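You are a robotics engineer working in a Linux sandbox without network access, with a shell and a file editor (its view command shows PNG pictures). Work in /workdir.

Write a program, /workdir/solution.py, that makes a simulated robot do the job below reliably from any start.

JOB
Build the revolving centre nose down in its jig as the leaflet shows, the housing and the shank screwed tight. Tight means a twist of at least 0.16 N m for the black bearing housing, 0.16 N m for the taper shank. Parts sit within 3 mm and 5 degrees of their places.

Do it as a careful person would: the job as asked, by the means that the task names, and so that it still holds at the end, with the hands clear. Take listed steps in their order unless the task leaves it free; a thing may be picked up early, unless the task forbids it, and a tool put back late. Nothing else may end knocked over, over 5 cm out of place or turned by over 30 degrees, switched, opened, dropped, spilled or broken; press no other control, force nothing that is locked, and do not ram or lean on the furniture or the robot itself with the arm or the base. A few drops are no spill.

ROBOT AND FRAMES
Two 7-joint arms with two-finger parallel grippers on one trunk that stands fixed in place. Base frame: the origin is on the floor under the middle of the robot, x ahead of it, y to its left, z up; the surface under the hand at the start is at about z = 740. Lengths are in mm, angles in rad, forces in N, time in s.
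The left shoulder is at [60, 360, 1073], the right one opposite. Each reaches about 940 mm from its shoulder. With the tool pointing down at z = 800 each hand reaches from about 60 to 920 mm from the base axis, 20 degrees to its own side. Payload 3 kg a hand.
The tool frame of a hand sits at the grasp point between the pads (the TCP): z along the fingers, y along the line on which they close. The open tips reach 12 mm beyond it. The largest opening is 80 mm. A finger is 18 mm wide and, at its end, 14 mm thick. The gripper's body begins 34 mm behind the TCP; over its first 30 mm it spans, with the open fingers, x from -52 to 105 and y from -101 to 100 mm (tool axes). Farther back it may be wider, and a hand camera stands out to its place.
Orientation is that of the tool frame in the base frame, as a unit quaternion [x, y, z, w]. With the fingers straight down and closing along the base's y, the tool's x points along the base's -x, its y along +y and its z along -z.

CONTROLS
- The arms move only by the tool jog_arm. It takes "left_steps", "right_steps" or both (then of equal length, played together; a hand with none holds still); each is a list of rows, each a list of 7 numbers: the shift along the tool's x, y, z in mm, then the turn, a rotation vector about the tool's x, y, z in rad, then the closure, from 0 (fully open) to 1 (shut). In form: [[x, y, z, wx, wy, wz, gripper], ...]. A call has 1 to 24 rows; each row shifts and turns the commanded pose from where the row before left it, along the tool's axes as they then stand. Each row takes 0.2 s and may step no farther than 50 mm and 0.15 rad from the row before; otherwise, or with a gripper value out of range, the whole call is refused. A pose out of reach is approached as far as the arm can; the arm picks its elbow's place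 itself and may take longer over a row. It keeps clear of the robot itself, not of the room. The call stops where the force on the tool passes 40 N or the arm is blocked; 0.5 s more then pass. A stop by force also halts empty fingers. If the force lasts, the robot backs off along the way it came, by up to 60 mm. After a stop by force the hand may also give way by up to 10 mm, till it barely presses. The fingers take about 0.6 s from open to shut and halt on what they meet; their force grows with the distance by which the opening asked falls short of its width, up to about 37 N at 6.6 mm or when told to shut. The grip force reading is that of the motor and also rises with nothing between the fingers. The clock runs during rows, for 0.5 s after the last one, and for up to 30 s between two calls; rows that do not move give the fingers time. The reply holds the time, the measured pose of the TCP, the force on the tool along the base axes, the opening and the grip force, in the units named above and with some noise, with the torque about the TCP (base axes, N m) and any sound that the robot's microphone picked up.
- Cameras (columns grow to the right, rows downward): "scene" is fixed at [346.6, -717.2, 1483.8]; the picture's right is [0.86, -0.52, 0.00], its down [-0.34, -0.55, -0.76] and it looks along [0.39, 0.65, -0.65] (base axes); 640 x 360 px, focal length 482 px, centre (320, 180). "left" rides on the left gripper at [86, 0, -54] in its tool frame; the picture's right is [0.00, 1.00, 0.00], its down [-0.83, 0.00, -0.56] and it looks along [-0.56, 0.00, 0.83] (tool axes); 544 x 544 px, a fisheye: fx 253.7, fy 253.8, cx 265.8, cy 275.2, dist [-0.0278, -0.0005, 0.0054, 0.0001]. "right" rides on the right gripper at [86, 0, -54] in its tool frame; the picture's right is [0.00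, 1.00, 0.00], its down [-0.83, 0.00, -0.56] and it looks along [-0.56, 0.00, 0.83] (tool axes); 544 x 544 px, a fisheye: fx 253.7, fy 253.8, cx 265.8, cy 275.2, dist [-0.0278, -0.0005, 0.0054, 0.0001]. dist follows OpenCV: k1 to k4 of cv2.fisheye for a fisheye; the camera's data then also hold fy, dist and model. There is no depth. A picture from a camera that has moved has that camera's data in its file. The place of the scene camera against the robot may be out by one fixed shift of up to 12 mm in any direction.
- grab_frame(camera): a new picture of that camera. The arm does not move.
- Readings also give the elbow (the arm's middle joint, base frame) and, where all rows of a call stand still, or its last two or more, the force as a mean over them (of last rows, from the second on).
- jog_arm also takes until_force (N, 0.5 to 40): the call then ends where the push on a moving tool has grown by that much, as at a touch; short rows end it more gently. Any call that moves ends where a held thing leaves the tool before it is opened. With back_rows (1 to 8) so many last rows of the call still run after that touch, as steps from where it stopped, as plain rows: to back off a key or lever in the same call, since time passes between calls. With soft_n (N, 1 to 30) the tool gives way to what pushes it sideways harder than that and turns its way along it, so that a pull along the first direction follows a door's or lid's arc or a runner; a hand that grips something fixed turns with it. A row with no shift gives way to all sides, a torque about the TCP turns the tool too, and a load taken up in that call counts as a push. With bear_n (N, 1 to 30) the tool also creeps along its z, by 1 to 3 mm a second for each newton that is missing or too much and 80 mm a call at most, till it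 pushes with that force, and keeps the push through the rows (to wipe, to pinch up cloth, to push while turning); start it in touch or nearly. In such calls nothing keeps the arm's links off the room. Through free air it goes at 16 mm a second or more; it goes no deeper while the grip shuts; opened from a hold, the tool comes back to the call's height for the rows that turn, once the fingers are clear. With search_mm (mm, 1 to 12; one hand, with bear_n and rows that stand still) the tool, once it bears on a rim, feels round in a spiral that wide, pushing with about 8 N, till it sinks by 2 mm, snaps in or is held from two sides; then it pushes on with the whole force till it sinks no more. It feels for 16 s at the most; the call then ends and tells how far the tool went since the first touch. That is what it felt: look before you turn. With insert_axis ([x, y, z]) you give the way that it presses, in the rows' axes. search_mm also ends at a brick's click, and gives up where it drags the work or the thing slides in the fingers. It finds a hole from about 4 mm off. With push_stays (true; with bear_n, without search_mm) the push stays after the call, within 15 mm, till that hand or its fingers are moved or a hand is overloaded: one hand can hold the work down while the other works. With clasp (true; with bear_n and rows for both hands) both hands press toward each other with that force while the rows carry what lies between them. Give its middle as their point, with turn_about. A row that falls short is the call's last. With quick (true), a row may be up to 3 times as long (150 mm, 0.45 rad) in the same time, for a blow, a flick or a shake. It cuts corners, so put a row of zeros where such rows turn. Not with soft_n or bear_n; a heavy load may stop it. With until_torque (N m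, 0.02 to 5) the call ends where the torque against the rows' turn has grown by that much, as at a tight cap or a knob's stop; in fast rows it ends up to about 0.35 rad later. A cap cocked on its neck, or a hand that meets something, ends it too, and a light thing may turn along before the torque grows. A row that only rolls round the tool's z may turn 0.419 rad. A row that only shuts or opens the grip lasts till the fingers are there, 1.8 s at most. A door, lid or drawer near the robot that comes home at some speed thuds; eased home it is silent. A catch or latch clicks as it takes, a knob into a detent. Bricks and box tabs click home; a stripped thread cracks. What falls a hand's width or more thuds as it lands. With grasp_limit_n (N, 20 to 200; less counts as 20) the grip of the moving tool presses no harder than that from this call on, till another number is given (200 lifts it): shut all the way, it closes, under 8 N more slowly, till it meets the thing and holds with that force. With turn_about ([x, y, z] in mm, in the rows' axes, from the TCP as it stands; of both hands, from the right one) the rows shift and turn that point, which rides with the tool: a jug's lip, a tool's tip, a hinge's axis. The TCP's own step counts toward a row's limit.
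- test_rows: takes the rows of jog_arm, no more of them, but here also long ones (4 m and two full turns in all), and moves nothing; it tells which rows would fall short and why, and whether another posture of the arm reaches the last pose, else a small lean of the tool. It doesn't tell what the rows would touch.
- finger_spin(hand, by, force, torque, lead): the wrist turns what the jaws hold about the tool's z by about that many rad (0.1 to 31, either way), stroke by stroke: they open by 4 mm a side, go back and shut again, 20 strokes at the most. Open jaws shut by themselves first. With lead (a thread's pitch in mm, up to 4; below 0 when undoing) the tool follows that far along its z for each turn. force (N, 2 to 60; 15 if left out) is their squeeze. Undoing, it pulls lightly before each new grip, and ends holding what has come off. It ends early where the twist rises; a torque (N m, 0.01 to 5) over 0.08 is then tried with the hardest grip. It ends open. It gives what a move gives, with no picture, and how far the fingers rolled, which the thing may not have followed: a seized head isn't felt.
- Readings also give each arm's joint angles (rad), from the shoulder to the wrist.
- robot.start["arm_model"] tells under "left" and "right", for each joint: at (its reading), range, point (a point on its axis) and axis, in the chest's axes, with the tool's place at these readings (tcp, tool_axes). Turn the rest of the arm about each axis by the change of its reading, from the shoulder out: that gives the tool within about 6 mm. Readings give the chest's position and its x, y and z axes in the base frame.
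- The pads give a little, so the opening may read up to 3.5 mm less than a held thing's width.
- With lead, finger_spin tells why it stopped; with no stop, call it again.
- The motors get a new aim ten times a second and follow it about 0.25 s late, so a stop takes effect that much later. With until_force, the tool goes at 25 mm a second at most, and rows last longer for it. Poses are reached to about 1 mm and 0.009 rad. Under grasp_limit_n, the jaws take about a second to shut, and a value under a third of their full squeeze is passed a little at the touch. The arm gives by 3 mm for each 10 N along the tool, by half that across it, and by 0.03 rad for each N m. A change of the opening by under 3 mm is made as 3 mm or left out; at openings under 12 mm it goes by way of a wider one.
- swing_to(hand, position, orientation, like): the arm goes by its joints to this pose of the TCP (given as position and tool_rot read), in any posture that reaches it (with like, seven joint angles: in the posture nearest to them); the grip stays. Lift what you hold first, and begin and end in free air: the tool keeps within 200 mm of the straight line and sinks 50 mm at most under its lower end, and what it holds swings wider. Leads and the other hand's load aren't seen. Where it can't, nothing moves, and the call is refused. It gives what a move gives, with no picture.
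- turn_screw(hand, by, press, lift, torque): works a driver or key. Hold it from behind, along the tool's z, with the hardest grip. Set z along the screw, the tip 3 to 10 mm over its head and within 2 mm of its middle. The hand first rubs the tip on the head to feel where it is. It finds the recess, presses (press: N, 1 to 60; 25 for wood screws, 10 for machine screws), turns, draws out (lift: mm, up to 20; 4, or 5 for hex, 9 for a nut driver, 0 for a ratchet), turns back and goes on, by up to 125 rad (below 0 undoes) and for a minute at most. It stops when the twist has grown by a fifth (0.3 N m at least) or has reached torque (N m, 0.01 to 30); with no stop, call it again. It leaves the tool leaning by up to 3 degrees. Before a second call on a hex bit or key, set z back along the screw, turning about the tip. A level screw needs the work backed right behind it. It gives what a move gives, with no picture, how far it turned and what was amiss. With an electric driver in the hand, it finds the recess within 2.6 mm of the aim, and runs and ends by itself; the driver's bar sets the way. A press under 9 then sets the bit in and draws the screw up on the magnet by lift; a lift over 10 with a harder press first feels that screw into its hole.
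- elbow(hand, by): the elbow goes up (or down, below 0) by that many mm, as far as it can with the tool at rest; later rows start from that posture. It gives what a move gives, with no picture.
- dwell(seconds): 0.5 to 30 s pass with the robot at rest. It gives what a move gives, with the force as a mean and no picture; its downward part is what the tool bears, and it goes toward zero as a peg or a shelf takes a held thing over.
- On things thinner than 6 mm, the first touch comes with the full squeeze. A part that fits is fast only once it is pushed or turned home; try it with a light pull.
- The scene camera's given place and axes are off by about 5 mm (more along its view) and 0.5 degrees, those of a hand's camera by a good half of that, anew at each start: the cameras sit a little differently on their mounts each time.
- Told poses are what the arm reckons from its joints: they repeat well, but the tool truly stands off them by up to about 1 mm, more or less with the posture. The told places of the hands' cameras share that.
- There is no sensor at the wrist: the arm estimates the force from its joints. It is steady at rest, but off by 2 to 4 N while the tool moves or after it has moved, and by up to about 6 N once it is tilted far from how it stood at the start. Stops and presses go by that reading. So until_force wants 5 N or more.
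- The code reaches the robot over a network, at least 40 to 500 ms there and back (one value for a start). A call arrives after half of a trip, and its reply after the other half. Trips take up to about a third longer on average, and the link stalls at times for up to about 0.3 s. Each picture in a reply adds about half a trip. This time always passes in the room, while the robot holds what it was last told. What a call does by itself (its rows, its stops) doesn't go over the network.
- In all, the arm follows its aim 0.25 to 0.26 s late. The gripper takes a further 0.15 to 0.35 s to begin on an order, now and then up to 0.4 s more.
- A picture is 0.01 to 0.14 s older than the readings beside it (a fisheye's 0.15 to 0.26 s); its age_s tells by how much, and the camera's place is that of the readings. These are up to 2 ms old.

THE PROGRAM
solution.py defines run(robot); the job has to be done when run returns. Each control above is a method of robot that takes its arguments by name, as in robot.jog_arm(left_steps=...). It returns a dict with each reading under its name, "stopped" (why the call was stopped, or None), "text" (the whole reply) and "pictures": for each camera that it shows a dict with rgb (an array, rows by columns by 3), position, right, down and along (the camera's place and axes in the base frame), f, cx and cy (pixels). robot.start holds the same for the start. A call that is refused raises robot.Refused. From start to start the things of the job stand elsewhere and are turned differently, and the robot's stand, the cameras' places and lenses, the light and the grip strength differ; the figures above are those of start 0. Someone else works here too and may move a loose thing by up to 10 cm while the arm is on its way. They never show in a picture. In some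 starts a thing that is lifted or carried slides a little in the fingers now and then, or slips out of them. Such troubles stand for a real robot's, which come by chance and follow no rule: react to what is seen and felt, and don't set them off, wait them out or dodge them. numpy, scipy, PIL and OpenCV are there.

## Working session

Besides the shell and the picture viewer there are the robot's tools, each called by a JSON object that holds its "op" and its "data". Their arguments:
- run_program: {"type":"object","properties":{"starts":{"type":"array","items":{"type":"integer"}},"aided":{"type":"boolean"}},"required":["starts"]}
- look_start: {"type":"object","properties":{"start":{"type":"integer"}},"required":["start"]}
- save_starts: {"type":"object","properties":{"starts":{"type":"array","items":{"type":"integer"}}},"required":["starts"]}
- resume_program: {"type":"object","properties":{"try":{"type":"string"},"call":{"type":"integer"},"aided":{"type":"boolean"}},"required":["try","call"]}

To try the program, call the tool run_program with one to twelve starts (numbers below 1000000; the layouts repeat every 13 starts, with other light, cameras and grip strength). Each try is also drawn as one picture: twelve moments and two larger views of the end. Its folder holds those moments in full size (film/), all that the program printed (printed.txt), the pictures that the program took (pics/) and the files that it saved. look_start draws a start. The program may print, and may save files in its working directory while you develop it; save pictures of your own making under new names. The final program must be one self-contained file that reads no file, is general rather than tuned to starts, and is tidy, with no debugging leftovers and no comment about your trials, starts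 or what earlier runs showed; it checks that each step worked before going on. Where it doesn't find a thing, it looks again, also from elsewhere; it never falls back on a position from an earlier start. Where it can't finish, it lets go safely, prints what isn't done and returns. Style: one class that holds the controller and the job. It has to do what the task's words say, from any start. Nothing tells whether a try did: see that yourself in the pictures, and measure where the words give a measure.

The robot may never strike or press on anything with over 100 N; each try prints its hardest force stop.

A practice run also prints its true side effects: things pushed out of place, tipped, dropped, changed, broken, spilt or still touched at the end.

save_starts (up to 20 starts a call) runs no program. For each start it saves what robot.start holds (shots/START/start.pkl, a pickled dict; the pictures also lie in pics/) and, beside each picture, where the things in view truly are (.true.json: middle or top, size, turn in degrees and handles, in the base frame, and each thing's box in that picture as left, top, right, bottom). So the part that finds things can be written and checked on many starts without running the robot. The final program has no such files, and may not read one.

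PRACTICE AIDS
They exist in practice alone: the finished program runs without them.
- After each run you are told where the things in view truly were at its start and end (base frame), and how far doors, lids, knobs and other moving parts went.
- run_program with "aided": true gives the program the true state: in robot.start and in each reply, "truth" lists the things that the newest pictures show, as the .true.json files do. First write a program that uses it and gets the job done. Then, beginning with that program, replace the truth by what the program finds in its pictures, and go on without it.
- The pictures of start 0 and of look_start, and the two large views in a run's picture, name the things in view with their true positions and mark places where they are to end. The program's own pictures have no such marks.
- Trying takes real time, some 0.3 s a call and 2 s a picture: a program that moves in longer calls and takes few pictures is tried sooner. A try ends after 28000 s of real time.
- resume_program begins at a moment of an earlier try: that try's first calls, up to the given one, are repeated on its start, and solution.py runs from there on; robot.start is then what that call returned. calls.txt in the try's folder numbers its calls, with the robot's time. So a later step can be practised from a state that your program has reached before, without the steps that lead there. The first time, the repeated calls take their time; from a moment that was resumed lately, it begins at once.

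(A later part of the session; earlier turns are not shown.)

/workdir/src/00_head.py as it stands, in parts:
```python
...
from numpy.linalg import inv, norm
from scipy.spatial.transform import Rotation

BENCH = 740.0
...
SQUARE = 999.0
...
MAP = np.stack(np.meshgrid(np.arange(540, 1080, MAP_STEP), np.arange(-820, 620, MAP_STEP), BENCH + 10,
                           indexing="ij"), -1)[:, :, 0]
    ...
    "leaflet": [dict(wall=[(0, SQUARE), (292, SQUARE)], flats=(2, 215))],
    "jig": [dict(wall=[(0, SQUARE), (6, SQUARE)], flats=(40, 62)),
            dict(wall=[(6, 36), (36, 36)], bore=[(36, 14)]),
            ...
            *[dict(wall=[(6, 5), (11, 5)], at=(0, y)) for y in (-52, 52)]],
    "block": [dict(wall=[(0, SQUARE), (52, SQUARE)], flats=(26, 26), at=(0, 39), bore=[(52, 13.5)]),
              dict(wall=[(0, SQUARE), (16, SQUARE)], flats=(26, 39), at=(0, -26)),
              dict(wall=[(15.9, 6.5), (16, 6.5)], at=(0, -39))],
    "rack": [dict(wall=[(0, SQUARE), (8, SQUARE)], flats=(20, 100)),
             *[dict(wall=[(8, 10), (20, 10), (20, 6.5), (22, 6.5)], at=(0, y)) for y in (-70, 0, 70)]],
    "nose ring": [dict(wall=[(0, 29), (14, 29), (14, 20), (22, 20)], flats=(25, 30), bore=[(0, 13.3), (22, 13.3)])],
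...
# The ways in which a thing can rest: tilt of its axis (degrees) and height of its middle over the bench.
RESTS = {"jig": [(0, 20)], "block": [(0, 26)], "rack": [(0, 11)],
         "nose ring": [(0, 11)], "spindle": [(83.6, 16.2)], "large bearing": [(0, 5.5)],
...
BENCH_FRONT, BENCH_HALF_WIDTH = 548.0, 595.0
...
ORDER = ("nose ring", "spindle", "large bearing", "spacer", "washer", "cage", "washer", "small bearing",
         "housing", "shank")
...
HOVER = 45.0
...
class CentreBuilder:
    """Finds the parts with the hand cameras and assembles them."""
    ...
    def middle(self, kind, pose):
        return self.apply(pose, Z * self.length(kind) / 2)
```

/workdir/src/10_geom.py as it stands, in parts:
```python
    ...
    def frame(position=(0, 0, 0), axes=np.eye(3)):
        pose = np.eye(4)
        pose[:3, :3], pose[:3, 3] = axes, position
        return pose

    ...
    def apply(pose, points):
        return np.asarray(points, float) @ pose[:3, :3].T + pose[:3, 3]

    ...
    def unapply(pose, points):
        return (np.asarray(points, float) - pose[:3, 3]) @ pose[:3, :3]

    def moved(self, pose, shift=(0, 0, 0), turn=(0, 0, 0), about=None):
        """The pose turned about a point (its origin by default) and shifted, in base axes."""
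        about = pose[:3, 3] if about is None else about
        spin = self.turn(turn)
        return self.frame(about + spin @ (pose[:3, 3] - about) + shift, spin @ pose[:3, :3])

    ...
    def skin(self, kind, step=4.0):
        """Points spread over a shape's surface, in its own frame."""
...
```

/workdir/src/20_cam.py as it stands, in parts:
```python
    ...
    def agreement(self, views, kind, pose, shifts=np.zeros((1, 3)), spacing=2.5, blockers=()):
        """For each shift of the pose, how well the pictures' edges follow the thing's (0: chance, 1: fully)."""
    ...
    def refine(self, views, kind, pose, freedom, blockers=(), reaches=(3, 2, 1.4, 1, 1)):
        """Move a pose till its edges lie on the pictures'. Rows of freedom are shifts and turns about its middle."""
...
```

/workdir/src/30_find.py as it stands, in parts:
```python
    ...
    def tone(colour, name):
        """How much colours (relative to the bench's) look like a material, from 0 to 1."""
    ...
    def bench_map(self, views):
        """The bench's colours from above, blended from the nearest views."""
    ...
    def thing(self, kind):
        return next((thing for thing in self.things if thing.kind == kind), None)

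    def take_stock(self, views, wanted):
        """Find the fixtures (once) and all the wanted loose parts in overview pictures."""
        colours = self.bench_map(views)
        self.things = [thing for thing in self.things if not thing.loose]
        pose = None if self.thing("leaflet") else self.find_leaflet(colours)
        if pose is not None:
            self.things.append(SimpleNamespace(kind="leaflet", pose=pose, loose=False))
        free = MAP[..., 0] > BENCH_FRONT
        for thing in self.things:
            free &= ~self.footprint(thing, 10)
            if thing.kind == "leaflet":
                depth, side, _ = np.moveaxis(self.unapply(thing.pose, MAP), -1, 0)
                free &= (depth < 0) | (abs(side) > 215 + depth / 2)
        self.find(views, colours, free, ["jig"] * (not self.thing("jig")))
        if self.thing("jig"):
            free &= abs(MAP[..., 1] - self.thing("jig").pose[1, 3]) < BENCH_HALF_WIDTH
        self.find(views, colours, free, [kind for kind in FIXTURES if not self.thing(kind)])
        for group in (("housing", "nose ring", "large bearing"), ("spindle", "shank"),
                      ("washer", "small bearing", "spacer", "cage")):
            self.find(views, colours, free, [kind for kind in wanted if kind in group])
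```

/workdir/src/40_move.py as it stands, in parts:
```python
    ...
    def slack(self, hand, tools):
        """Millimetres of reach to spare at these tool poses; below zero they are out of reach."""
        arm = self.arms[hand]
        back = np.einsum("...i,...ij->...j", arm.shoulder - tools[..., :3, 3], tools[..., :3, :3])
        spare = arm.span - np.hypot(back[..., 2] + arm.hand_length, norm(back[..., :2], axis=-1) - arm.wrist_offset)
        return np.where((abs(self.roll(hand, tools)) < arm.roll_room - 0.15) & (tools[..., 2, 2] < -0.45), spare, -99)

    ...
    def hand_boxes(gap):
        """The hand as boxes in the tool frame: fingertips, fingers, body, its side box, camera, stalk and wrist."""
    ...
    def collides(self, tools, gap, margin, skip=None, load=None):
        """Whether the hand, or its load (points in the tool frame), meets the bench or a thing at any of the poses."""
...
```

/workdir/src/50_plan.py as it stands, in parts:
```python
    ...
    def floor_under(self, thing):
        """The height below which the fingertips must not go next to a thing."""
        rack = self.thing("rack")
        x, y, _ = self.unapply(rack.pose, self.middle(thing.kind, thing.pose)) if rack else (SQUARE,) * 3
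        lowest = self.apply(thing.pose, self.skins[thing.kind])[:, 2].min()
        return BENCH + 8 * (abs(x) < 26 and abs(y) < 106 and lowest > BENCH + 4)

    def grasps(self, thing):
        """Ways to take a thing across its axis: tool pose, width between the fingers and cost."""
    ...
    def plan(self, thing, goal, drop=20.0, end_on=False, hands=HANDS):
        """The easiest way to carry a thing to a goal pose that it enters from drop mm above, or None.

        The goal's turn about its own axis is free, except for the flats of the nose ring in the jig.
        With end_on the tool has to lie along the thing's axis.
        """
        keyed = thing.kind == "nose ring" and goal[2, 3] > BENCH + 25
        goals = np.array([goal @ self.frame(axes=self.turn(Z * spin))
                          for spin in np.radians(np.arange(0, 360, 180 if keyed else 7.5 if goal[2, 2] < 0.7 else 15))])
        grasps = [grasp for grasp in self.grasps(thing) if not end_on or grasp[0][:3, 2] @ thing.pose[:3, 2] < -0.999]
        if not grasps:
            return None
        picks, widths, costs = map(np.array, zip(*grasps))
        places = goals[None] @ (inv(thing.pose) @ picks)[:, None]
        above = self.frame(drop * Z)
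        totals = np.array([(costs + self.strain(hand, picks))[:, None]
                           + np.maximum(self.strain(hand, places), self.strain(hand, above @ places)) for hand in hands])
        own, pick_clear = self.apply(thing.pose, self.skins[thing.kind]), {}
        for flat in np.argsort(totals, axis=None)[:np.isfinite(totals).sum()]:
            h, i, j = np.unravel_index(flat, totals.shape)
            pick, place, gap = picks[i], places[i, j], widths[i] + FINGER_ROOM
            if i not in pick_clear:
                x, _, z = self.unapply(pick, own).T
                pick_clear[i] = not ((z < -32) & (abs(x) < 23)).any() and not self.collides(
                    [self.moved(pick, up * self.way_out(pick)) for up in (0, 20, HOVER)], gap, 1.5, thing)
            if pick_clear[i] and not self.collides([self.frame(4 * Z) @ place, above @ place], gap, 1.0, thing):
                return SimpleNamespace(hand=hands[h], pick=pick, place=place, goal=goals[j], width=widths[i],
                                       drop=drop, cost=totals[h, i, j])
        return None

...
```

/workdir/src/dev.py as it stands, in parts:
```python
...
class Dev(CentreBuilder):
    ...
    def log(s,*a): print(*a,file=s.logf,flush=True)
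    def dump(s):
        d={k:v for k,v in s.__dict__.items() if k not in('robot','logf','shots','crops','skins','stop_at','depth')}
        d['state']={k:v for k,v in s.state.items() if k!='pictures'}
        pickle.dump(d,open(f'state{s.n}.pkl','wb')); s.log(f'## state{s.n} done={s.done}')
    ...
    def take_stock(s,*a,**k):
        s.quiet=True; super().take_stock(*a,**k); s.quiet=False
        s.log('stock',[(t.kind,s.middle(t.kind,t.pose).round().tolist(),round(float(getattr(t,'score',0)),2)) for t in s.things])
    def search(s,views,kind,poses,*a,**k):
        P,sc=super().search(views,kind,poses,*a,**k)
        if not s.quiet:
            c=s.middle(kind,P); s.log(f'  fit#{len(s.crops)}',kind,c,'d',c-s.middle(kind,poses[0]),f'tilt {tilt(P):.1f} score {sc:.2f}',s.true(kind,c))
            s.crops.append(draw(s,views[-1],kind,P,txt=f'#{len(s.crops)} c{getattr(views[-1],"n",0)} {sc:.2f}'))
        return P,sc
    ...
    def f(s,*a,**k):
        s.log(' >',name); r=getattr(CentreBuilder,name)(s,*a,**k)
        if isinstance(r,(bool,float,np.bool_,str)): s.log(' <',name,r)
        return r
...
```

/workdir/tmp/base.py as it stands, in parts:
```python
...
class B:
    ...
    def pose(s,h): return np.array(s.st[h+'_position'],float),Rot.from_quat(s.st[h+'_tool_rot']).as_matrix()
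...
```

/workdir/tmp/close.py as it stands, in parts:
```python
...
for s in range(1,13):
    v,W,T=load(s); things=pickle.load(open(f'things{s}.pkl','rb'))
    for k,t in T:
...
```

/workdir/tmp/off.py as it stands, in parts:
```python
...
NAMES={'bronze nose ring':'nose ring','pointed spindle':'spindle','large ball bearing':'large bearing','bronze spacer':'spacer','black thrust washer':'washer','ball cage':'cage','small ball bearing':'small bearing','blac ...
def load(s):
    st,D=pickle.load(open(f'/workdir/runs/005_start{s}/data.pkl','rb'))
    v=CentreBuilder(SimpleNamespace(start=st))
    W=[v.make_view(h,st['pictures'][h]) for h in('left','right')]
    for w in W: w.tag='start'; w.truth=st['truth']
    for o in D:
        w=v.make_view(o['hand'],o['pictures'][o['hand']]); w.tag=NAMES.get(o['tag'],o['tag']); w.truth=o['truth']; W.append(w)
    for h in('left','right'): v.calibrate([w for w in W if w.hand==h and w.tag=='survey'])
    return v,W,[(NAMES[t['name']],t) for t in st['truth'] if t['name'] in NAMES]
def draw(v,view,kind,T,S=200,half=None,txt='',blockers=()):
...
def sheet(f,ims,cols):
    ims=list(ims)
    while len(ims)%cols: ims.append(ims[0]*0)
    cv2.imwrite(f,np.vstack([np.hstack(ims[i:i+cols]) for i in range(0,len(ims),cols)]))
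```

{"op": "run_program", "data": {"starts": [7], "aided": true}}

```text
start 7: the program ran to its end; ended at 369 s after 150 calls; force stops 0; side effects: none; picture: runs/009_start7/film.png
truly, at the start (base frame, mm): bronze nose ring middle [847.0, -253.0, 751.0], turned 152.0 degrees; pointed spindle middle [688.0, -231.0, 756.0], turned -26.0 degrees; large ball bearing middle [709.0, 206.0, 745.0], turned 147.0 degrees; bronze spacer middle [865.0, 94.0, 745.0], turned -145.0 degrees; black thrust washer middle [805.0, 140.0, 762.0], turned -90.0 degrees; ball cage middle [809.0, 94.0, 750.0], turned -90.0 degrees; black thrust washer middle [805.0, 0.0, 762.0], turned -90.0 degrees; small ball bearing middle [654.0, -108.0, 744.0], turned 177.0 degrees; black bearing housing middle [673.0, -341.0, 764.0], turned 114.0 degrees; taper shank middle [854.0, -574.0, 751.0], turned -10.0 degrees
truly, at the end (base frame, mm): bronze nose ring middle [770.0, -161.0, 787.0], turned -89.0 degrees; pointed spindle middle [770.0, -160.0, 799.0], turned 80.0 degrees; large ball bearing middle [771.0, -160.0, 807.0], turned 75.0 degrees; bronze spacer middle [771.0, -160.0, 818.0], turned 174.0 degrees; black thrust washer middle [770.0, -161.0, 825.0], turned -100.0 degrees; ball cage middle [809.0, 94.0, 750.0], turned -90.0 degrees; black thrust washer middle [805.0, 0.0, 762.0], turned -90.0 degrees; small ball bearing middle [654.0, -108.0, 744.0], turned 177.0 degrees; black bearing housing middle [673.0, -341.0, 764.0], turned 114.0 degrees; taper shank middle [854.0, -574.0, 751.0], turned -10.0 degrees; leaflet middle [1003.0, -112.0, 873.0], turned -88.0 degrees; lapping paste tin middle [1150.0, 320.0, 775.0], turned 5.0 degrees
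Traceback (most recent call last):
  File "solution.py", line 995, in run
    try: (globals().get('script') or Dev.run)(v)
         ~~~~~~~~~~~~~~~~~~~~~~~~~~~~~~~~~~~~^^^
  File "solution.py", line 917, in run
    self.fit_next()
    ~~~~~~~~~~~~~^^
  File "solution.py", line 979, in fit_next
    return super().fit_next()
           ~~~~~~~~~~~~~~~~^^
  File "solution.py", line 905, in fit_next
    assert self.pick(thing, plan)
           ~~~~~~~~~^^^^^^^^^^^^^
  File "solution.py", line 987, in f
    s.log(' >',name); r=getattr(CentreBuilder,name)(s,*a,**k)
                        ~~~~~~~~~~~~~~~~~~~~~~~~~~~^^^^^^^^^^
  File "solution.py", line 822, in pick
    hand, out = plan.hand, self.way_out(plan.pick)
                ^^^^^^^^^
AttributeError: 'NoneType' object has no attribute 'hand'

done 5 calls 150 real 284s
```

```bash
cd /workdir; cat > tmp/lg.sh <<'E'
#!/bin/sh
# lg.sh run [from] [to]: the telling lines of a dev log
grep -E "fit#|plan|\{|##|<|STOP|!!" /workdir/runs/$1/log.txt | sed -n "${2:-1},${3:-999}p" | sed "s/'until_force'/uf/; s/, 'insert_axis'[^}]*//; s/the [a-z]* tool went since the first touch/went/; s/  */ /g; s/'//g" | cut -c1-${W:-170}
E
chmod +x tmp/lg.sh; tmp/lg.sh 009_start7 | grep -v "inspect\|pick True"
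```

```text
## state14 done=0
 plan nose ring 0.1s right 0>0 w50 cost 0.9 pick [ 846.73 -254.95 759. ] place [ 769.35 -162.72 794. ] final True
 fit#0 nose ring [ 846.85 -253.61 751. ] d [0.12 1.34 0. ] tilt 0.0 score 0.62 true [847.0, -253.0, 751.0] tilt 0 yaw 152.0
 plan nose ring 0.1s right 0>0 w50 cost 0.9 pick [ 846.85 -253.61 759. ] place [ 769.35 -162.72 794. ] final True
 22 R 10 {uf: 8} t64 [846.8, -254.2, 759.1] 0d F [1.0, -2.1, 1.7] gap 59.1 0.0 
 fit#1 nose ring [ 768.87 -162.01 802.56] d [ 0. 0.01 -0.64] tilt 0.3 score 0.57 true [770.0, -163.0, 803.0] tilt 0 yaw -90.0
 fit#2 jig [ 769.51 -158.72 760. ] d [0.16 4. 0. ] tilt 0.0 score 0.45 
 28 R 4 {uf: 7} t76 [769.8, -157.9, 795.0] 0d F [1.4, -0.5, -1.7] gap 50.0 38.7 STOP row 4: TOUCH stopped in row 4 (right hand): the force on the tool changed by as much 
## state32 done=1
 plan spindle 0.2s right 25>60 w15 cost 4.5 pick [ 670.22 -264.37 762.83] place [ 767.11 -157.73 834.5 ] final True
 fit#3 spindle [ 687.89 -231.11 756.2 ] d [0.41 1.68 0. ] tilt 83.6 score 0.43 true [688.0, -231.0, 756.0] tilt 84 yaw -26.0
 plan spindle 0.2s right 25>60 w15 cost 4.5 pick [ 669.98 -262.32 762.83] place [ 767.11 -157.73 834.5 ] final True
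 39 R 10 {uf: 8} t95 [670.4, -262.8, 762.3] 25d F [0.6, -0.7, 1.0] gap 23.9 0.1 
 fit#4 spindle [ 768.3 -158.87 860.52] d [ 1.36 -0.56 2.67] tilt 0.2 score 0.81 true [769.0, -158.0, 858.0] tilt 0 yaw 72.0
 fit#5 work [ 768.23 -157.61 768. ] d [-1.28 1.12 0. ] tilt 0.0 score 0.36 
 45 R 13 {uf: 7} t109 [766.0, -158.2, 836.2] 60d F [2.3, -0.3, 1.3] gap 14.4 38.2 STOP row 13: TOUCH stopped in row 13 (right hand): the force on the tool changed by as m
 46 R 2 {bear_n: 9, search_mm: 4} t126 [766.4, -159.6, 836.0] 60d F [0.4, -0.8, 6.6] gap 14.4 38.0 went: [0.4, -1.6, -0.4]
 47 R 3 {uf: 7} t128 [766.3, -159.5, 836.0] 60d F [0.7, -1.0, 1.0] gap 14.4 38.0 STOP row 3: TOUCH stopped in row 3 (right hand): the force on the tool changed by as much
 48 R 2 {bear_n: 9, search_mm: 4} t145 [765.9, -160.7, 835.7] 61d F [2.1, 1.3, 5.2] gap 14.4 37.9 went: [-0.6, -1.0, -0.1]
 49 R 3 {uf: 7} t147 [765.9, -160.7, 835.7] 61d F [3.3, 2.2, 0.9] gap 14.4 38.1 STOP row 2: TOUCH stopped in row 2 (right hand): the force on the tool changed by as much 
## state53 done=2
 plan large bearing 0.1s right 30>30 w35 cost 2.9 pick [708.67 204.09 755.21] place [ 768.46 -157.84 816.21] final True
 fit#6 large bearing [707.27 205.9 745.5 ] d [-1.12 1.98 0. ] tilt 0.0 score 0.89 true [709.0, 206.0, 745.0] tilt 0 yaw 147.0
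 plan large bearing 0.1s right 30>30 w35 cost 2.9 pick [707.56 206.06 755.21] place [ 768.46 -157.84 816.21] final True
 60 R 10 {uf: 8} t167 [707.1, 205.4, 755.1] 30d F [0.1, -0.9, 2.0] gap 43.5 0.0 
 fit#7 large bearing [ 767.25 -157.91 864.22] d [ 0.7 -0.7 -0.01] tilt 0.2 score 0.81 true [769.0, -159.0, 865.0] tilt 0 yaw 72.0
 fit#8 work [ 768.86 -159.62 793. ] d [ 0.63 -2.01 0. ] tilt 0.0 score 0.38 
 66 R 12 {uf: 7} t180 [767.8, -159.2, 858.0] 30d F [1.0, 0.0, 0.0] gap 33.8 38.5 STOP row 5: TOUCH stopped in row 5 (right hand): the force on the tool changed by as much
 73 R 17 {uf: 30} t196 [769.4, -159.9, 825.1] 0d F [0.6, -0.8, 2.9] gap 18.8 0.1 STOP row 16: TOUCH stopped in row 16 (right hand): the force on the tool changed by as mu
 < press 1.1000000000000227
## state74 done=3
 plan spacer 0.2s left 23>23 w23 cost 2.3 pick [865.8 91.17 754.76] place [619.1 6.9 754.76] final False
 fit#9 spacer [864.35 93.68 745. ] d [0.06 2.11 0. ] tilt 0.0 score 0.74 true [865.0, 94.0, 745.0] tilt 0 yaw -145.0
 plan spacer 0.2s left 23>23 w23 cost 2.3 pick [865.86 93.28 754.76] place [619.1 6.9 754.76] final False
 83 L 9 {uf: 8} t221 [865.9, 93.8, 754.7] 23d F [-0.3, 0.3, 1.3] gap 31.9 0.0 
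 fit#10 spacer [618.77 9.28 766.35] d [ 0.74 -0.74 0.04] tilt 1.6 score 0.70 true [618.0, 9.0, 767.0] tilt 1 yaw -175.0
 89 L 5 {uf: 7} t232 [618.5, 7.1, 755.1] 24d F [0.0, -0.4, 0.7] gap 22.0 37.9 STOP row 5: TOUCH stopped in row 5 (left hand): the force on the tool changed by as much as 
 plan spacer 0.1s right 0>0 w23 cost 0.1 pick [618. 8. 753.] place [ 768.86 -159.62 825. ] final True
 fit#11 spacer [616.76 8.33 745. ] d [-1.24 0.33 0. ] tilt 0.0 score 0.80 true [618.0, 8.0, 745.0] tilt 0 yaw -175.0
 plan spacer 0.1s right 0>0 w23 cost 0.1 pick [616.76 8.33 753. ] place [ 768.86 -159.62 825. ] final True
 103 R 10 {uf: 8} t261 [617.0, 8.6, 753.5] 0d F [1.2, 0.0, 2.2] gap 31.9 0.0 
 fit#12 spacer [ 768.62 -158.1 864.04] d [0.53 1. 0.02] tilt 2.8 score 0.46 true [768.0, -160.0, 864.0] tilt 1 yaw 172.0
 fit#13 work [ 769.79 -159.98 793. ] d [ 0.93 -0.37 0. ] tilt 0.0 score 0.58 
 109 R 10 {uf: 7} t273 [769.8, -160.3, 826.0] 3d F [1.0, -1.0, 1.0] gap 22.0 37.5 STOP row 10: TOUCH stopped in row 10 (right hand): the force on the tool changed by as m
 116 R 15 {uf: 30} t287 [771.2, -159.8, 835.1] 0d F [0.5, -1.3, 3.9] gap 19.2 0.0 STOP row 14: TOUCH stopped in row 14 (right hand): the force on the tool changed by as m
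 < press 1.1000000000000227
## state117 done=4
 plan washer 0.1s left 30>30 w28 cost 2.8 pick [804.13 137.39 771.68] place [ 770.03 -160.21 833.43] final True
 fit#14 washer [804.38 140.27 762. ] d [ 0.53 2.71 20. ] tilt 0.0 score 0.74 true [805.0, 140.0, 762.0] tilt 0 yaw -90.0
 plan washer 0.1s left 30>30 w28 cost 2.8 pick [804.67 140.1 771.68] place [ 770.03 -160.21 833.43] final True
 126 L 9 {uf: 8} t311 [805.3, 140.9, 772.0] 30d F [-0.7, 0.6, 1.6] gap 37.0 0.0 
 fit#15 washer [ 771.3 -160.55 859.72] d [ 0.52 -0.48 0.48] tilt 0.7 score 0.70 true [771.0, -161.0, 860.0] tilt 1 yaw -102.0
 fit#16 work [ 770.59 -160.97 793. ] d [ 0.8 -0.99 0. ] tilt 0.0 score 0.56 
 132 L 8 {uf: 7} t322 [770.3, -160.6, 857.3] 30d F [0.4, 0.0, 0.4] gap 26.6 38.7 STOP row 4: TOUCH stopped in row 4 (left hand): the force on the tool changed by as much 
 133 L 2 {bear_n: 9, search_mm: 4} t326 [769.7, -160.0, 834.2] 31d F [-0.5, 0.1, 2.5] gap 26.6 37.8 STOP row 2: it sank and bears again, or is held from two sides went: [
 134 L 2 {uf: 7} t327 [769.9, -160.1, 834.2] 31d F [0.0, 0.4, 2.2] gap 26.6 38.0 STOP row 2: TOUCH stopped in row 2 (left hand): the force on the tool changed by as much 
 143 R 14 {uf: 30} t350 [772.2, -161.1, 838.9] 0d F [0.8, 0.6, 3.9] gap 19.2 0.0 STOP row 14: TOUCH stopped in row 14 (right hand): the force on the tool changed by as mu
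 < press 1.3999999999999773
## state144 done=5
 plan cage 0.2s left 23>23 w28 cost 2.6 pick [806.61 90.91 762.76] place [619.1 6.9 754.51] final False
 fit#17 cage [809.94 94.72 750.5 ] d [2.92 2.3 8. ] tilt 0.0 score 0.66 true [809.0, 94.0, 750.0] tilt 0 yaw -90.0
 plan cage 0.8s None
```

View /workdir/runs/009_start7/fits0.png

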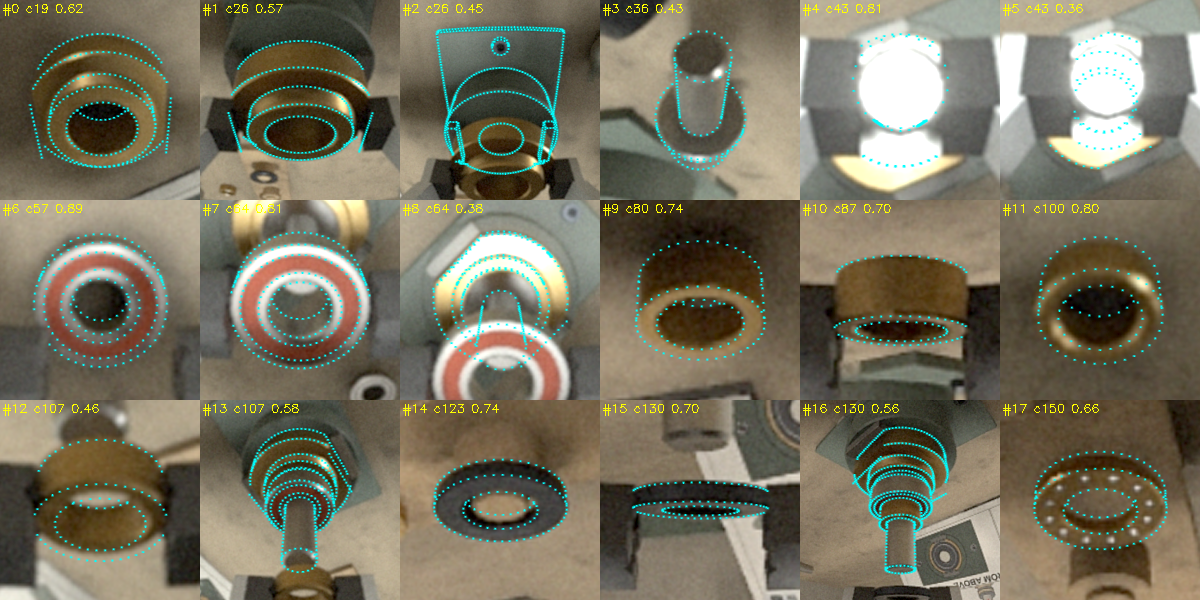

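```bash
cd /workdir/tmp; cat > dims.py <<'E'
from off import *
def jig(p): return [dict(wall=[(0, SQUARE), (p[0], SQUARE)], flats=(p[1], p[2])), dict(wall=[(p[0], p[3]), (p[4], p[3])], bore=[(p[4], p[5])]),
            *[dict(wall=[(p[4], SQUARE), (p[6], SQUARE)], flats=((p[8]-p[7])/2, p[9]), at=(x*(p[7]+p[8])/2, 0)) for x in (-1, 1)],
            *[dict(wall=[(p[0], p[10]), (p[11], p[10])], at=(0, y*p[12])) for y in (-1, 1)]]
def rack(p): return [dict(wall=[(0, SQUARE), (p[0], SQUARE)], flats=(p[1], p[2])), *[dict(wall=[(p[0], p[3]), (p[4], p[3]), (p[4], p[5]), (p[6], p[5])], at=(0, y)) for y in (-70, 0, 70)]]
JY={2:-10,3:-10,8:-10,9:-10,1:-110,4:-110,10:-110,11:-110,5:-160,6:-160,7:-160,12:-210}
D={s:load(s) for s in range(1,13)}
def fit(kind,f,p,pos,starts):
    p=np.array(p,float); data=[[D[s][0],[w for w in D[s][1] if w.tag==kind],D[s][0].frame(pos(s))] for s in starts]
    def sc(p):
        t=0
        for v,ws,P in data: v.shapes[kind]=f(p); t+=v.agreement(ws,kind,P,spacing=1.5)[0]
        return t/len(data)
    for it in range(3):
        for i in range(len(p)):
            ds=np.arange(-3,3.1,1) if it==0 else np.arange(-.6,.61,.3)
            p[i]+=ds[np.argmax([sc(p+np.eye(len(p))[i]*d) for d in ds])]
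        print(kind,p,sc(p))
        for d in data: d[2]=d[0].refine(d[1],kind,d[2],np.diag([2,2,.3,0,0,0])[:3],reaches=(1.5,1,1))
        off=np.array([d[2][:3,3]-pos(s) for d,s in zip(data,starts)]); print('  off',off.mean(0),off.std(0))
        for d in data: d[2][2,3]-=off.mean(0)[2]
    return [draw(v,ws[i],kind,P,300) for v,ws,P in data[:2] for i in (0,-1)]
ims=fit('jig',jig,[8,40,62,36,36,14,42,25.6,31.6,15,5,13,52],lambda s:(770,JY[s],740),range(1,13))
ims+=fit('rack',rack,[8,20,100,10,20,6.5,22],lambda s:(805,JY[s]+230,740),(7,10,11,2))
sheet('a.png',ims,4)
E
OMP_NUM_THREADS=1 timeout 550 python3 dims.py
```

```text
bash:  2396 Killed                     OMP_NUM_THREADS=1 timeout 550 python3 dims.py
```

View /workdir/tmp/a.png

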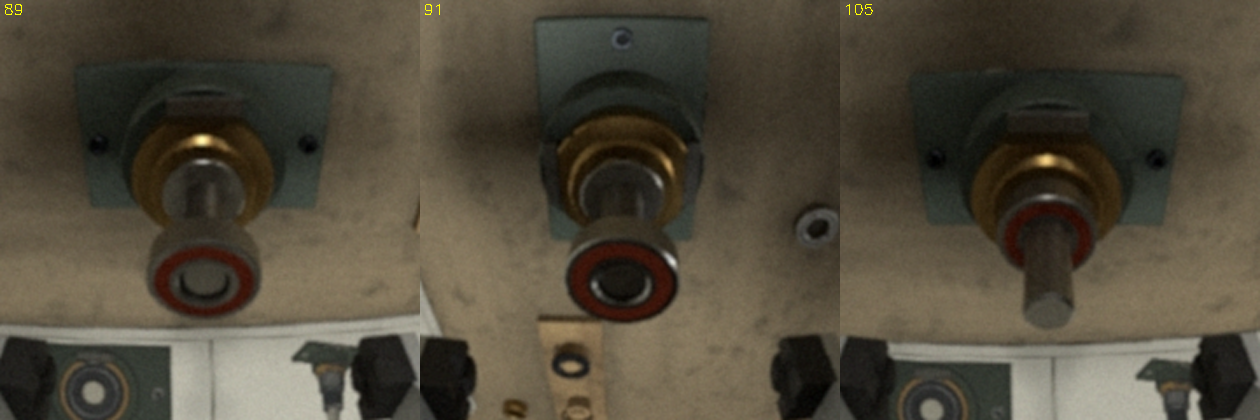

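```bash
cd /workdir/tmp; python3 - <<'E'
s=open('off.py').read()
s=s.replace("def load(s):","def load(s,keep=None):").replace("    return v,W,[","    if keep: W=[w for w in W if w.tag in keep]\n    return v,W,[").replace("    for o in D:\n","    for o in D:\n        if keep and NAMES.get(o['tag'],o['tag']) not in (*keep,'survey'): continue\n")
open('off.py','w').write(s)
E
sed -i "s/D={s:load(s) /D={s:load(s,('jig','rack')) /" dims.py; OMP_NUM_THREADS=1 timeout 570 python3 dims.py
```

```text
jig [ 6.  40.  62.  36.  35.  13.  41.  25.6 33.6 15.   4.  12.  52. ] 0.6349977835862857
  off [-0.1  -0.09  0.23] [0.32 0.32 0.44]
jig [ 6.  40.  61.7 36.6 35.  13.3 40.7 25.6 33.  14.7  4.6 11.4 52. ] 0.6647736368904866
  off [-0.13 -0.16  0.17] [0.41 0.35 0.54]
jig [ 6.6 40.  61.4 36.6 35.6 13.3 40.4 25.6 33.  14.7  4.9 10.8 52. ] 0.6712886796731957
  off [-0.11 -0.19 -0.23] [0.44 0.32 0.58]
rack [  8.   22.  100.   10.   20.    7.5  22. ] 0.599720593090332
  off [ 0.24 -0.06 -0.47] [0.52 0.44 0.53]
rack [  7.4  22.  100.3   9.7  20.6   7.5  21.4] 0.6255286753924781
  off [ 0.26 -0.12 -0.16] [0.62 0.61 0.74]
rack [  7.1  22.  100.3   9.1  21.2   7.5  21.4] 0.6358635459845763
  off [ 0.29 -0.16 -0.1 ] [0.63 0.68 0.78]/workdir/tmp/built.py:150: RuntimeWarning: invalid value encountered in divide
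  ways.append(np.tile((b - a) / norm(b - a), (n, 1)))
```

View /workdir/tmp/a.png

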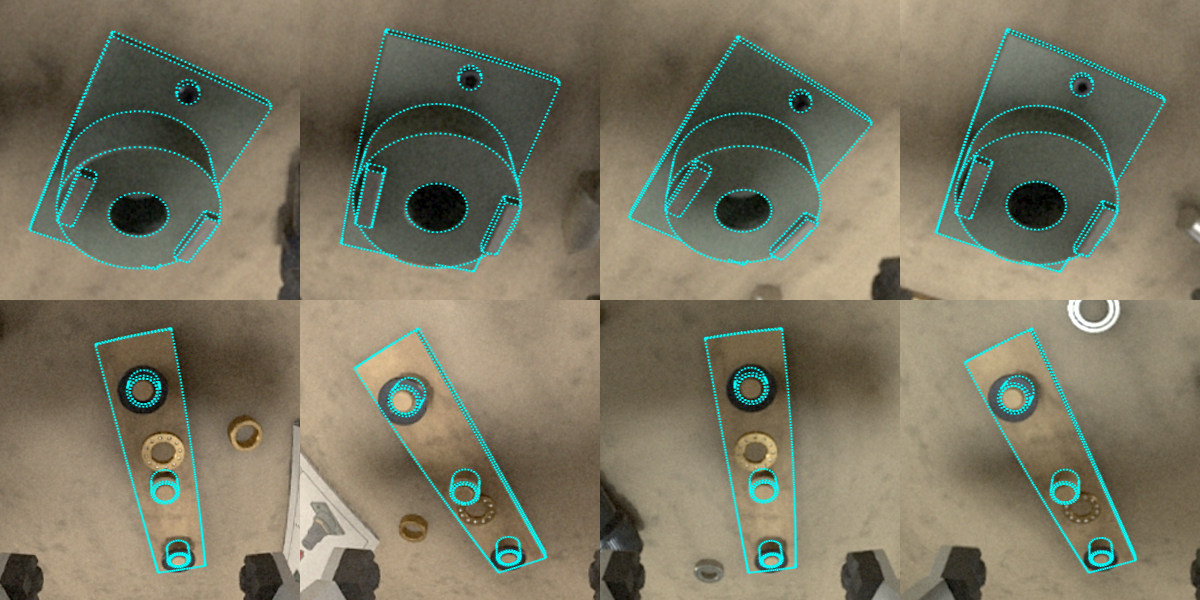

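```bash
cd /workdir; cat > tmp/ed.py <<'E'
import re
def sub(f,a,b,n=1):
    import glob
    p=glob.glob(f'/workdir/src/{f}*.py')[0]; s=open(p).read(); assert a in s,(p,a); open(p,'w').write(s.replace(a,b) if n==0 else s.replace(a,b,n))
def method(f,name,new):
    "replace (or delete) a whole method"
    import glob
    p=glob.glob(f'/workdir/src/{f}*.py')[0]; s=open(p).read()
    m=re.search(r'(    @staticmethod\n)?    def '+name+r'\(.*?\n\n(?=    def |    @|    # ---|\ndef |\Z)',s,re.S); assert m,name
    open(p,'w').write(s[:m.start()]+(new.strip('\n')+'\n\n' if new else '')+s[m.end():])
E
cd tmp; python3 - <<'E'
from ed import *
s=open('/workdir/src/00_head.py').read()
a=s[s.index('    "jig": [dict'):s.index('    "block": [dict')]
sub('00',a,'''    "jig": [dict(wall=[(0, SQUARE), (6.5, SQUARE)], flats=(40, 61.5)),
            dict(wall=[(6.5, 36.6), (35.7, 36.6)], bore=[(35.7, 13.4)]),
            *[dict(wall=[(35.7, SQUARE), (40.7, SQUARE)], flats=(3.7, 14.8), at=(x, 0)) for x in (-29.3, 29.3)],
            *[dict(wall=[(6.5, 4.9), (11, 4.9)], at=(0, y)) for y in (-52, 52)]],
''')
sub('00','flats=(20, 100)','flats=(22, 100)')
sub('00','(20, 6.5), (22, 6.5)','(20, 7.3), (22, 7.3)')
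E
cat > dbg.py <<'E'
from off import *
d=pickle.load(open('../runs/009_start7/state144.pkl','rb')); v=CentreBuilder.__new__(CentreBuilder); v.__dict__.update(d); v.skins={k:v.skin(k) for k in v.shapes}
v.things=pickle.load(open('../runs/009_start7/shots.pkl','rb'))['things']
th=v.thing('cage'); G=list(v.grasps(th)); print(len(G),th.pose,v.thing('rack').pose)
for t in v.things: print(t.kind,t.pose[:3,3])
for g,w,c in G:
    if v.slack('left',g)>2 and not v.collides([g],37,1.5,th): print(g[:3,3],g[:3,2],g[:3,1],v.slack('left',g),v.collides([v.moved(g,Z*45)],37,1.5,th),end='\n')
E
OMP_NUM_THREADS=1 python3 dbg.py | head -40
```

```text
264 [[  1.     0.     0.   809.94]
 [ -0.     1.     0.    94.72]
 [  0.     0.     1.   748.25]
 [  0.     0.     0.     1.  ]] [[  1.    -0.     0.   802.25]
 [  0.     1.     0.    68.3 ]
 [  0.     0.     1.   740.  ]
 [  0.     0.     0.     1.  ]]
leaflet [ 912. -117.  740.]
jig [ 769.51 -158.72  739.  ]
block [ 759.27 -457.68  740.  ]
rack [802.25  68.3  740.  ]
housing [ 686.1  -375.22  768.14]
shank [ 811.02 -570.13  752.24]
washer [804.01  -2.41 760.25]
small bearing [ 653.23 -110.04  740.  ]
cage [809.94  94.72 748.25]
work [ 770.59 -160.97  739.  ]
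```

```bash
cd /workdir/tmp; python3 - <<'E'
from ed import *
sub('00','"jig": [(0, 20)]','"jig": [(0, 20.35)]')
method('40','collides','''
    def collides(self, tools, gap, margin, skip=None, load=None, floor=BENCH):
        """Whether the hand, or its load (points in the tool frame), meets the bench or a thing at any of the poses."""
        boxes = self.hand_boxes(gap)
        boxes += np.array([-1, 1])[:, None] * np.where(np.arange(len(boxes)) < 4, margin, margin + 4)[:, None, None]
        if load is not None:
            boxes = np.vstack([boxes, [[load.min(0) - margin, load.max(0) + margin]]])
        carried = [held.thing for held in self.held.values() if held]
        obstacles = [self.apply(thing.pose, self.skins[thing.kind]) for thing in self.things
                     if not any(thing is other for other in (skip, *carried))]
        obstacles = [points[points[:, 2] > floor] for points in obstacles if points[:, 2].max() > floor]
        for tool in tools:
            if ((boxes[4:9] * tool[2, :3]).min(1).sum(1) + tool[2, 3] < BENCH).any():
                return True
            for points in obstacles:
                points = self.unapply(tool, points)
                near = (boxes[:, 0] < points.max(0)).all(1) & (boxes[:, 1] > points.min(0)).all(1)
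                if any(((points > low) & (points < high)).all(1).any() for low, high in boxes[near]):
                    return True
        return False
''')
sub('50',"for up in (0, 20, HOVER)], gap, 1.5, thing)","for up in (0, 20, HOVER)], gap, 1.5, thing,\n                    floor=self.floor_under(thing) + 0.3)")
E
cat > dbg.py <<'E'
from off import *
ims=[]
for s in (4,6,1,12,10,2):
    v,W,T=load(s,('survey','start')); c=v.bench_map(W)
    im=np.clip(128+100*np.dstack([c[...,0]-c[...,2]/3,c[...,0]-c[...,1]/4+c[...,2]/6,c[...,0]+c[...,1]/4+c[...,2]/6]),0,255).astype(np.uint8)[::-1,::-1]
    ims.append(np.ascontiguousarray(im)); cv2.putText(ims[-1],str(s),(5,20),0,.7,(0,255,255),2)
    if s in(4,6): ims.append(np.dstack([(255*v.tone(c,'warm')).astype(np.uint8)[::-1,::-1]]*3))
sheet('a.png',ims,2)
E
OMP_NUM_THREADS=1 python3 dbg.py
```

```text
(no output)
```

View /workdir/tmp/a.png

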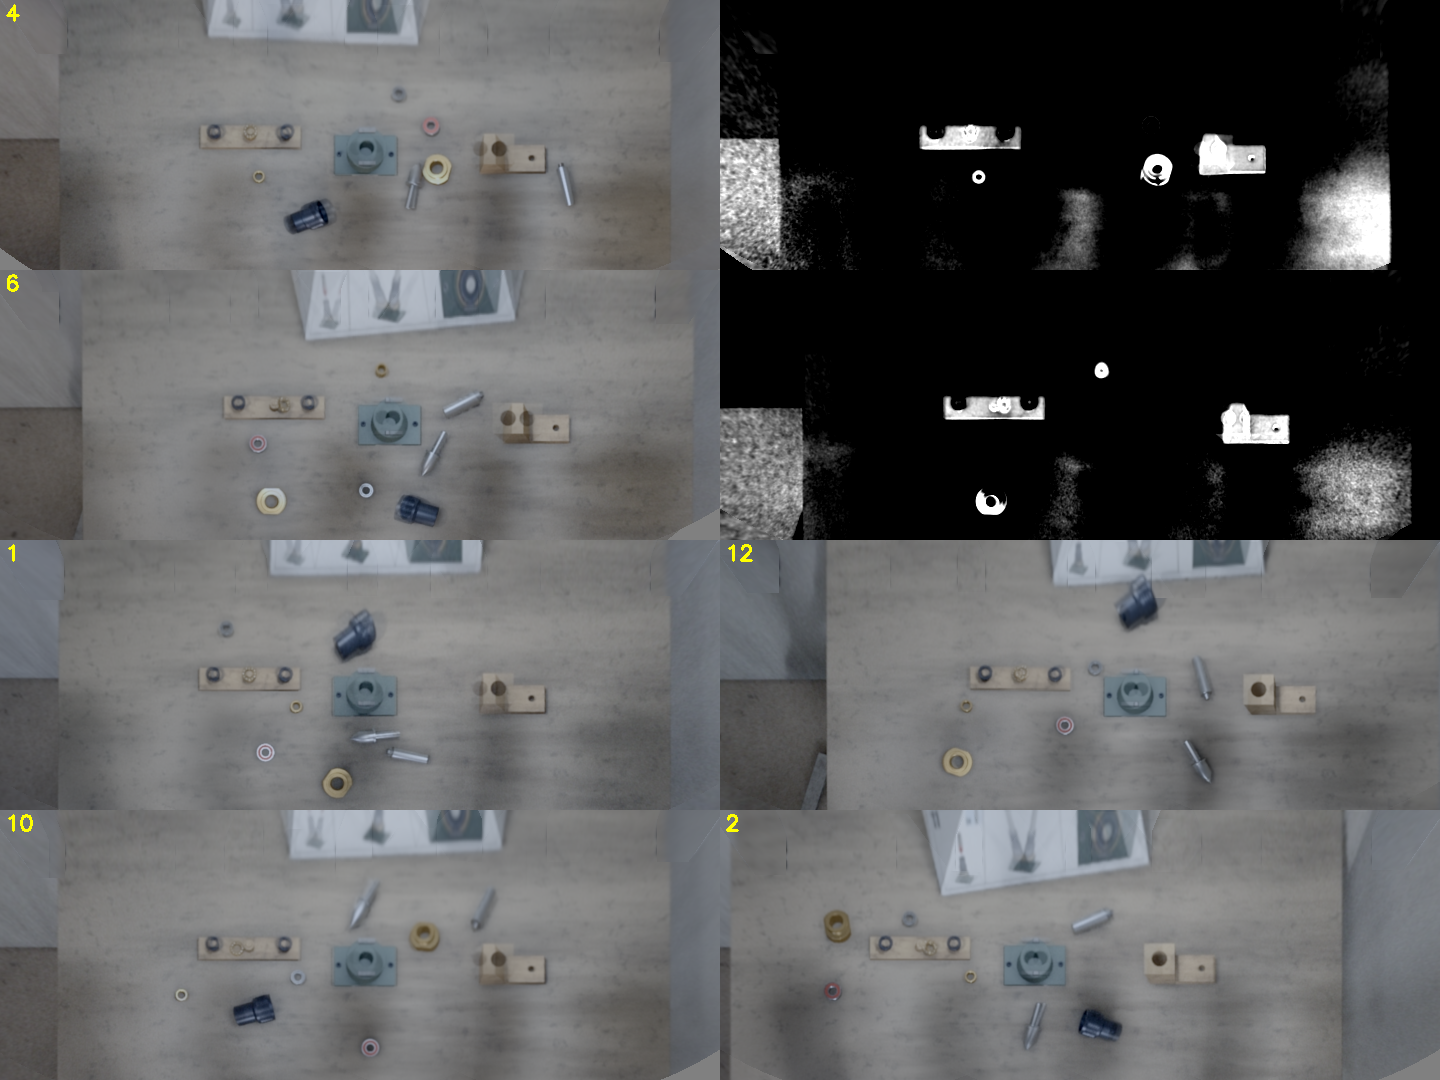

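```bash
cd /workdir/tmp; python3 - <<'E'
from ed import *
sub('00','from scipy.spatial','from scipy.ndimage import median_filter\nfrom scipy.spatial')
sub('30',"""        free = MAP[..., 0] > BENCH_FRONT
""","""        colours -= cv2.resize(median_filter(colours[2::5, 2::5], (21, 21, 1)), colours.shape[1::-1])
        free = MAP[..., 0] > BENCH_FRONT
""")
E
cat > det.py <<'E'
from off import *
for s in [int(a) for a in sys.argv[1:]]:
    v,W,T=load(s,('survey',)); t=time.time(); F=[]; S=v.search
    def search(views,kind,*a,**k):
        r=S(views,kind,*a,**k); F.append(SimpleNamespace(kind=kind,pose=r[0],score=r[1])); return r
    v.search=search
    v.take_stock(W,ORDER)
    o=f'{s} {time.time()-t:.0f}s '
    for th in v.things:
        c=v.middle(th.kind,th.pose)
        if th.kind=='leaflet': o+=f"leaf{th.pose[:2,3].round()}|";continue
        alt=max([f.score for f in F if f.kind==th.kind and all(norm(v.middle(f.kind,f.pose)-v.middle(u.kind,u.pose))>12 for u in v.things if u.kind==th.kind)],default=0)
        if th.loose: o+=f"{th.kind[:4]} {min(norm(c-t['centre']) for k,t in T if k==th.kind):.0f} {th.score:.2f}/{alt:.2f}|"
        else: o+=f"{th.kind[:1]}{c[:2].round()}{th.score:.2f}|"
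    print(o.replace('0.','.'),len(v.things),flush=True); pickle.dump(v.things,open(f'things{s}.pkl','wb'))
E
export OMP_NUM_THREADS=1; python3 det.py 1 2 3 4 5 6 > d1.txt & python3 det.py 7 8 9 10 11 12 > d2.txt; wait; cat d1.txt d2.txt
```

```text
1 13s leaf[1021. -131.]|j[ 769. -11.].69|b[ 76. -406.].74|r[803. 119.].73|larg 1 .89/.00|nose 1 .78/.36|hous 3 .58/.27|shan 1 .43/.26|spin 0 .38/.20|wash 2 .87/.40|wash 2 .85/.40|spac 1 .79/.20|smal 2 .66/.15|cage 2 .47/.70| 14
2 12s leaf[95. -32.]|j[77. -1.].73|b[ 76. -305.].75|r[805. 219.].73|larg 1 .82/.00|nose 2 .69/.35|hous 0 .59/.35|shan 5 .48/.27|spin 1 .24/.17|wash 1 .87/.48|spac 1 .75/.22|wash 1 .71/.48|smal 1 .69/.11|cage 1 .59/.67| 14
3 12s leaf[959.   1.]|j[769. -1.].72|b[ 759. -306.].76|r[805. 22.].70|larg 1 .85/.00|nose 2 .70/.19|hous 1 .53/.40|shan 2 .54/.30|spin 2 .38/.21|wash 0 .84/.26|wash 0 .80/.26|cage 116 .70/.43|smal 1 .65/.10|spac 492 .20/.69| 14
4 12s leaf[1007.   -7.]|j[ 771. -111.].74|b[ 76. -406.].81|r[807. 118.].68|larg 1 .87/.00|nose 1 .71/.20|hous 2 .59/.30|shan 8 .42/.35|spin 2 .32/.15|wash 3 .86/.34|wash 3 .80/.34|spac 4 .76/.23|smal 2 .58/.21|cage 2 .49/.68| 14
5 12s leaf[956. -79.]|j[ 769. -159.].75|b[ 759. -454.].80|r[803.  7.].72|larg 2 .89/.00|nose 1 .80/.04|hous 2 .70/.33|shan 1 .48/.27|spin 2 .30/.16|wash 2 .86/.60|wash 2 .81/.60|smal 3 .64/.15|cage 2 .56/.37|spac 221 .16/.04| 14
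6 12s leaf[ 969. -202.]|j[ 771. -159.].73|b[ 761. -454.].79|r[806.  71.].73|larg 1 .86/.00|nose 2 .76/.21|hous 1 .63/.30|shan 5 .49/.24|spin 2 .21/.18|wash 1 .88/.39|wash 1 .87/.39|spac 2 .76/.18|smal 2 .66/.12|cage 1 .48/.65| 14
7 12s leaf[ 911. -116.]|j[ 769. -162.].68|b[ 759. -458.].75|r[804.  67.].67|larg 2 .81/.00|nose 3 .67/.05|hous 3 .55/.19|shan 3 .46/.26|spin 2 .36/.28|wash 3 .83/.31|wash 3 .72/.31|spac 2 .71/.19|smal 2 .63/.11|cage 4 .39/.60| 14
8 11s leaf[951. -34.]|j[769. -1.].68|b[ 762. -305.].73|r[804. 22.].72|larg 1 .85/.00|nose 1 .71/.24|hous 2 .68/.26|shan 4 .42/.34|spin 1 .26/.33|wash 1 .84/.48|wash 1 .81/.48|spac 2 .77/.20|smal 1 .52/.14|cage 6 .50/.68| 14
9 11s leaf[912.  83.]|j[769. -1.].72|b[ 758. -304.].83|r[805. 219.].72|larg 2 .81/.00|nose 2 .75/.20|hous 2 .65/.28|shan 4 .41/.27|spin 2 .27/.13|wash 1 .84/.31|wash 1 .73/.31|smal 2 .65/.17|cage 6 .50/.39|spac 644 .19/.22| 14
10 12s leaf[100. -173.]|j[ 769. -11.].74|b[ 759. -405.].78|r[804. 121.].70|larg 1 .87/.00|nose 2 .71/.38|hous 1 .69/.31|shan 3 .52/.39|spin 2 .26/.23|wash 1 .83/.21|wash 1 .80/.21|spac 2 .74/.24|smal 1 .70/.07|cage 3 .42/.68| 14
11 12s leaf[ 987. -172.]|j[ 771. -109.].69|r[805. 121.].75|b[ 761. -405.].75|larg 2 .82/.00|nose 1 .75/.23|hous 2 .49/.27|shan 3 .41/.26|spin 4 .17/.28|spac 2 .85/.25|wash 1 .84/.38|wash 1 .84/.38|smal 1 .65/.29|cage 3 .45/.74| 14
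12 11s leaf[1009. -26.]|j[ 768. -212.].77|b[ 758. -506.].81|r[806.  18.].65|larg 1 .86/.00|nose 1 .78/.07|hous 4 .52/.24|shan 3 .57/.28|spin 1 .29/.21|wash 1 .80/.40|wash 3 .79/.40|spac 1 .73/.25|smal 3 .63/.19|cage 6 .44/.64| 14
```

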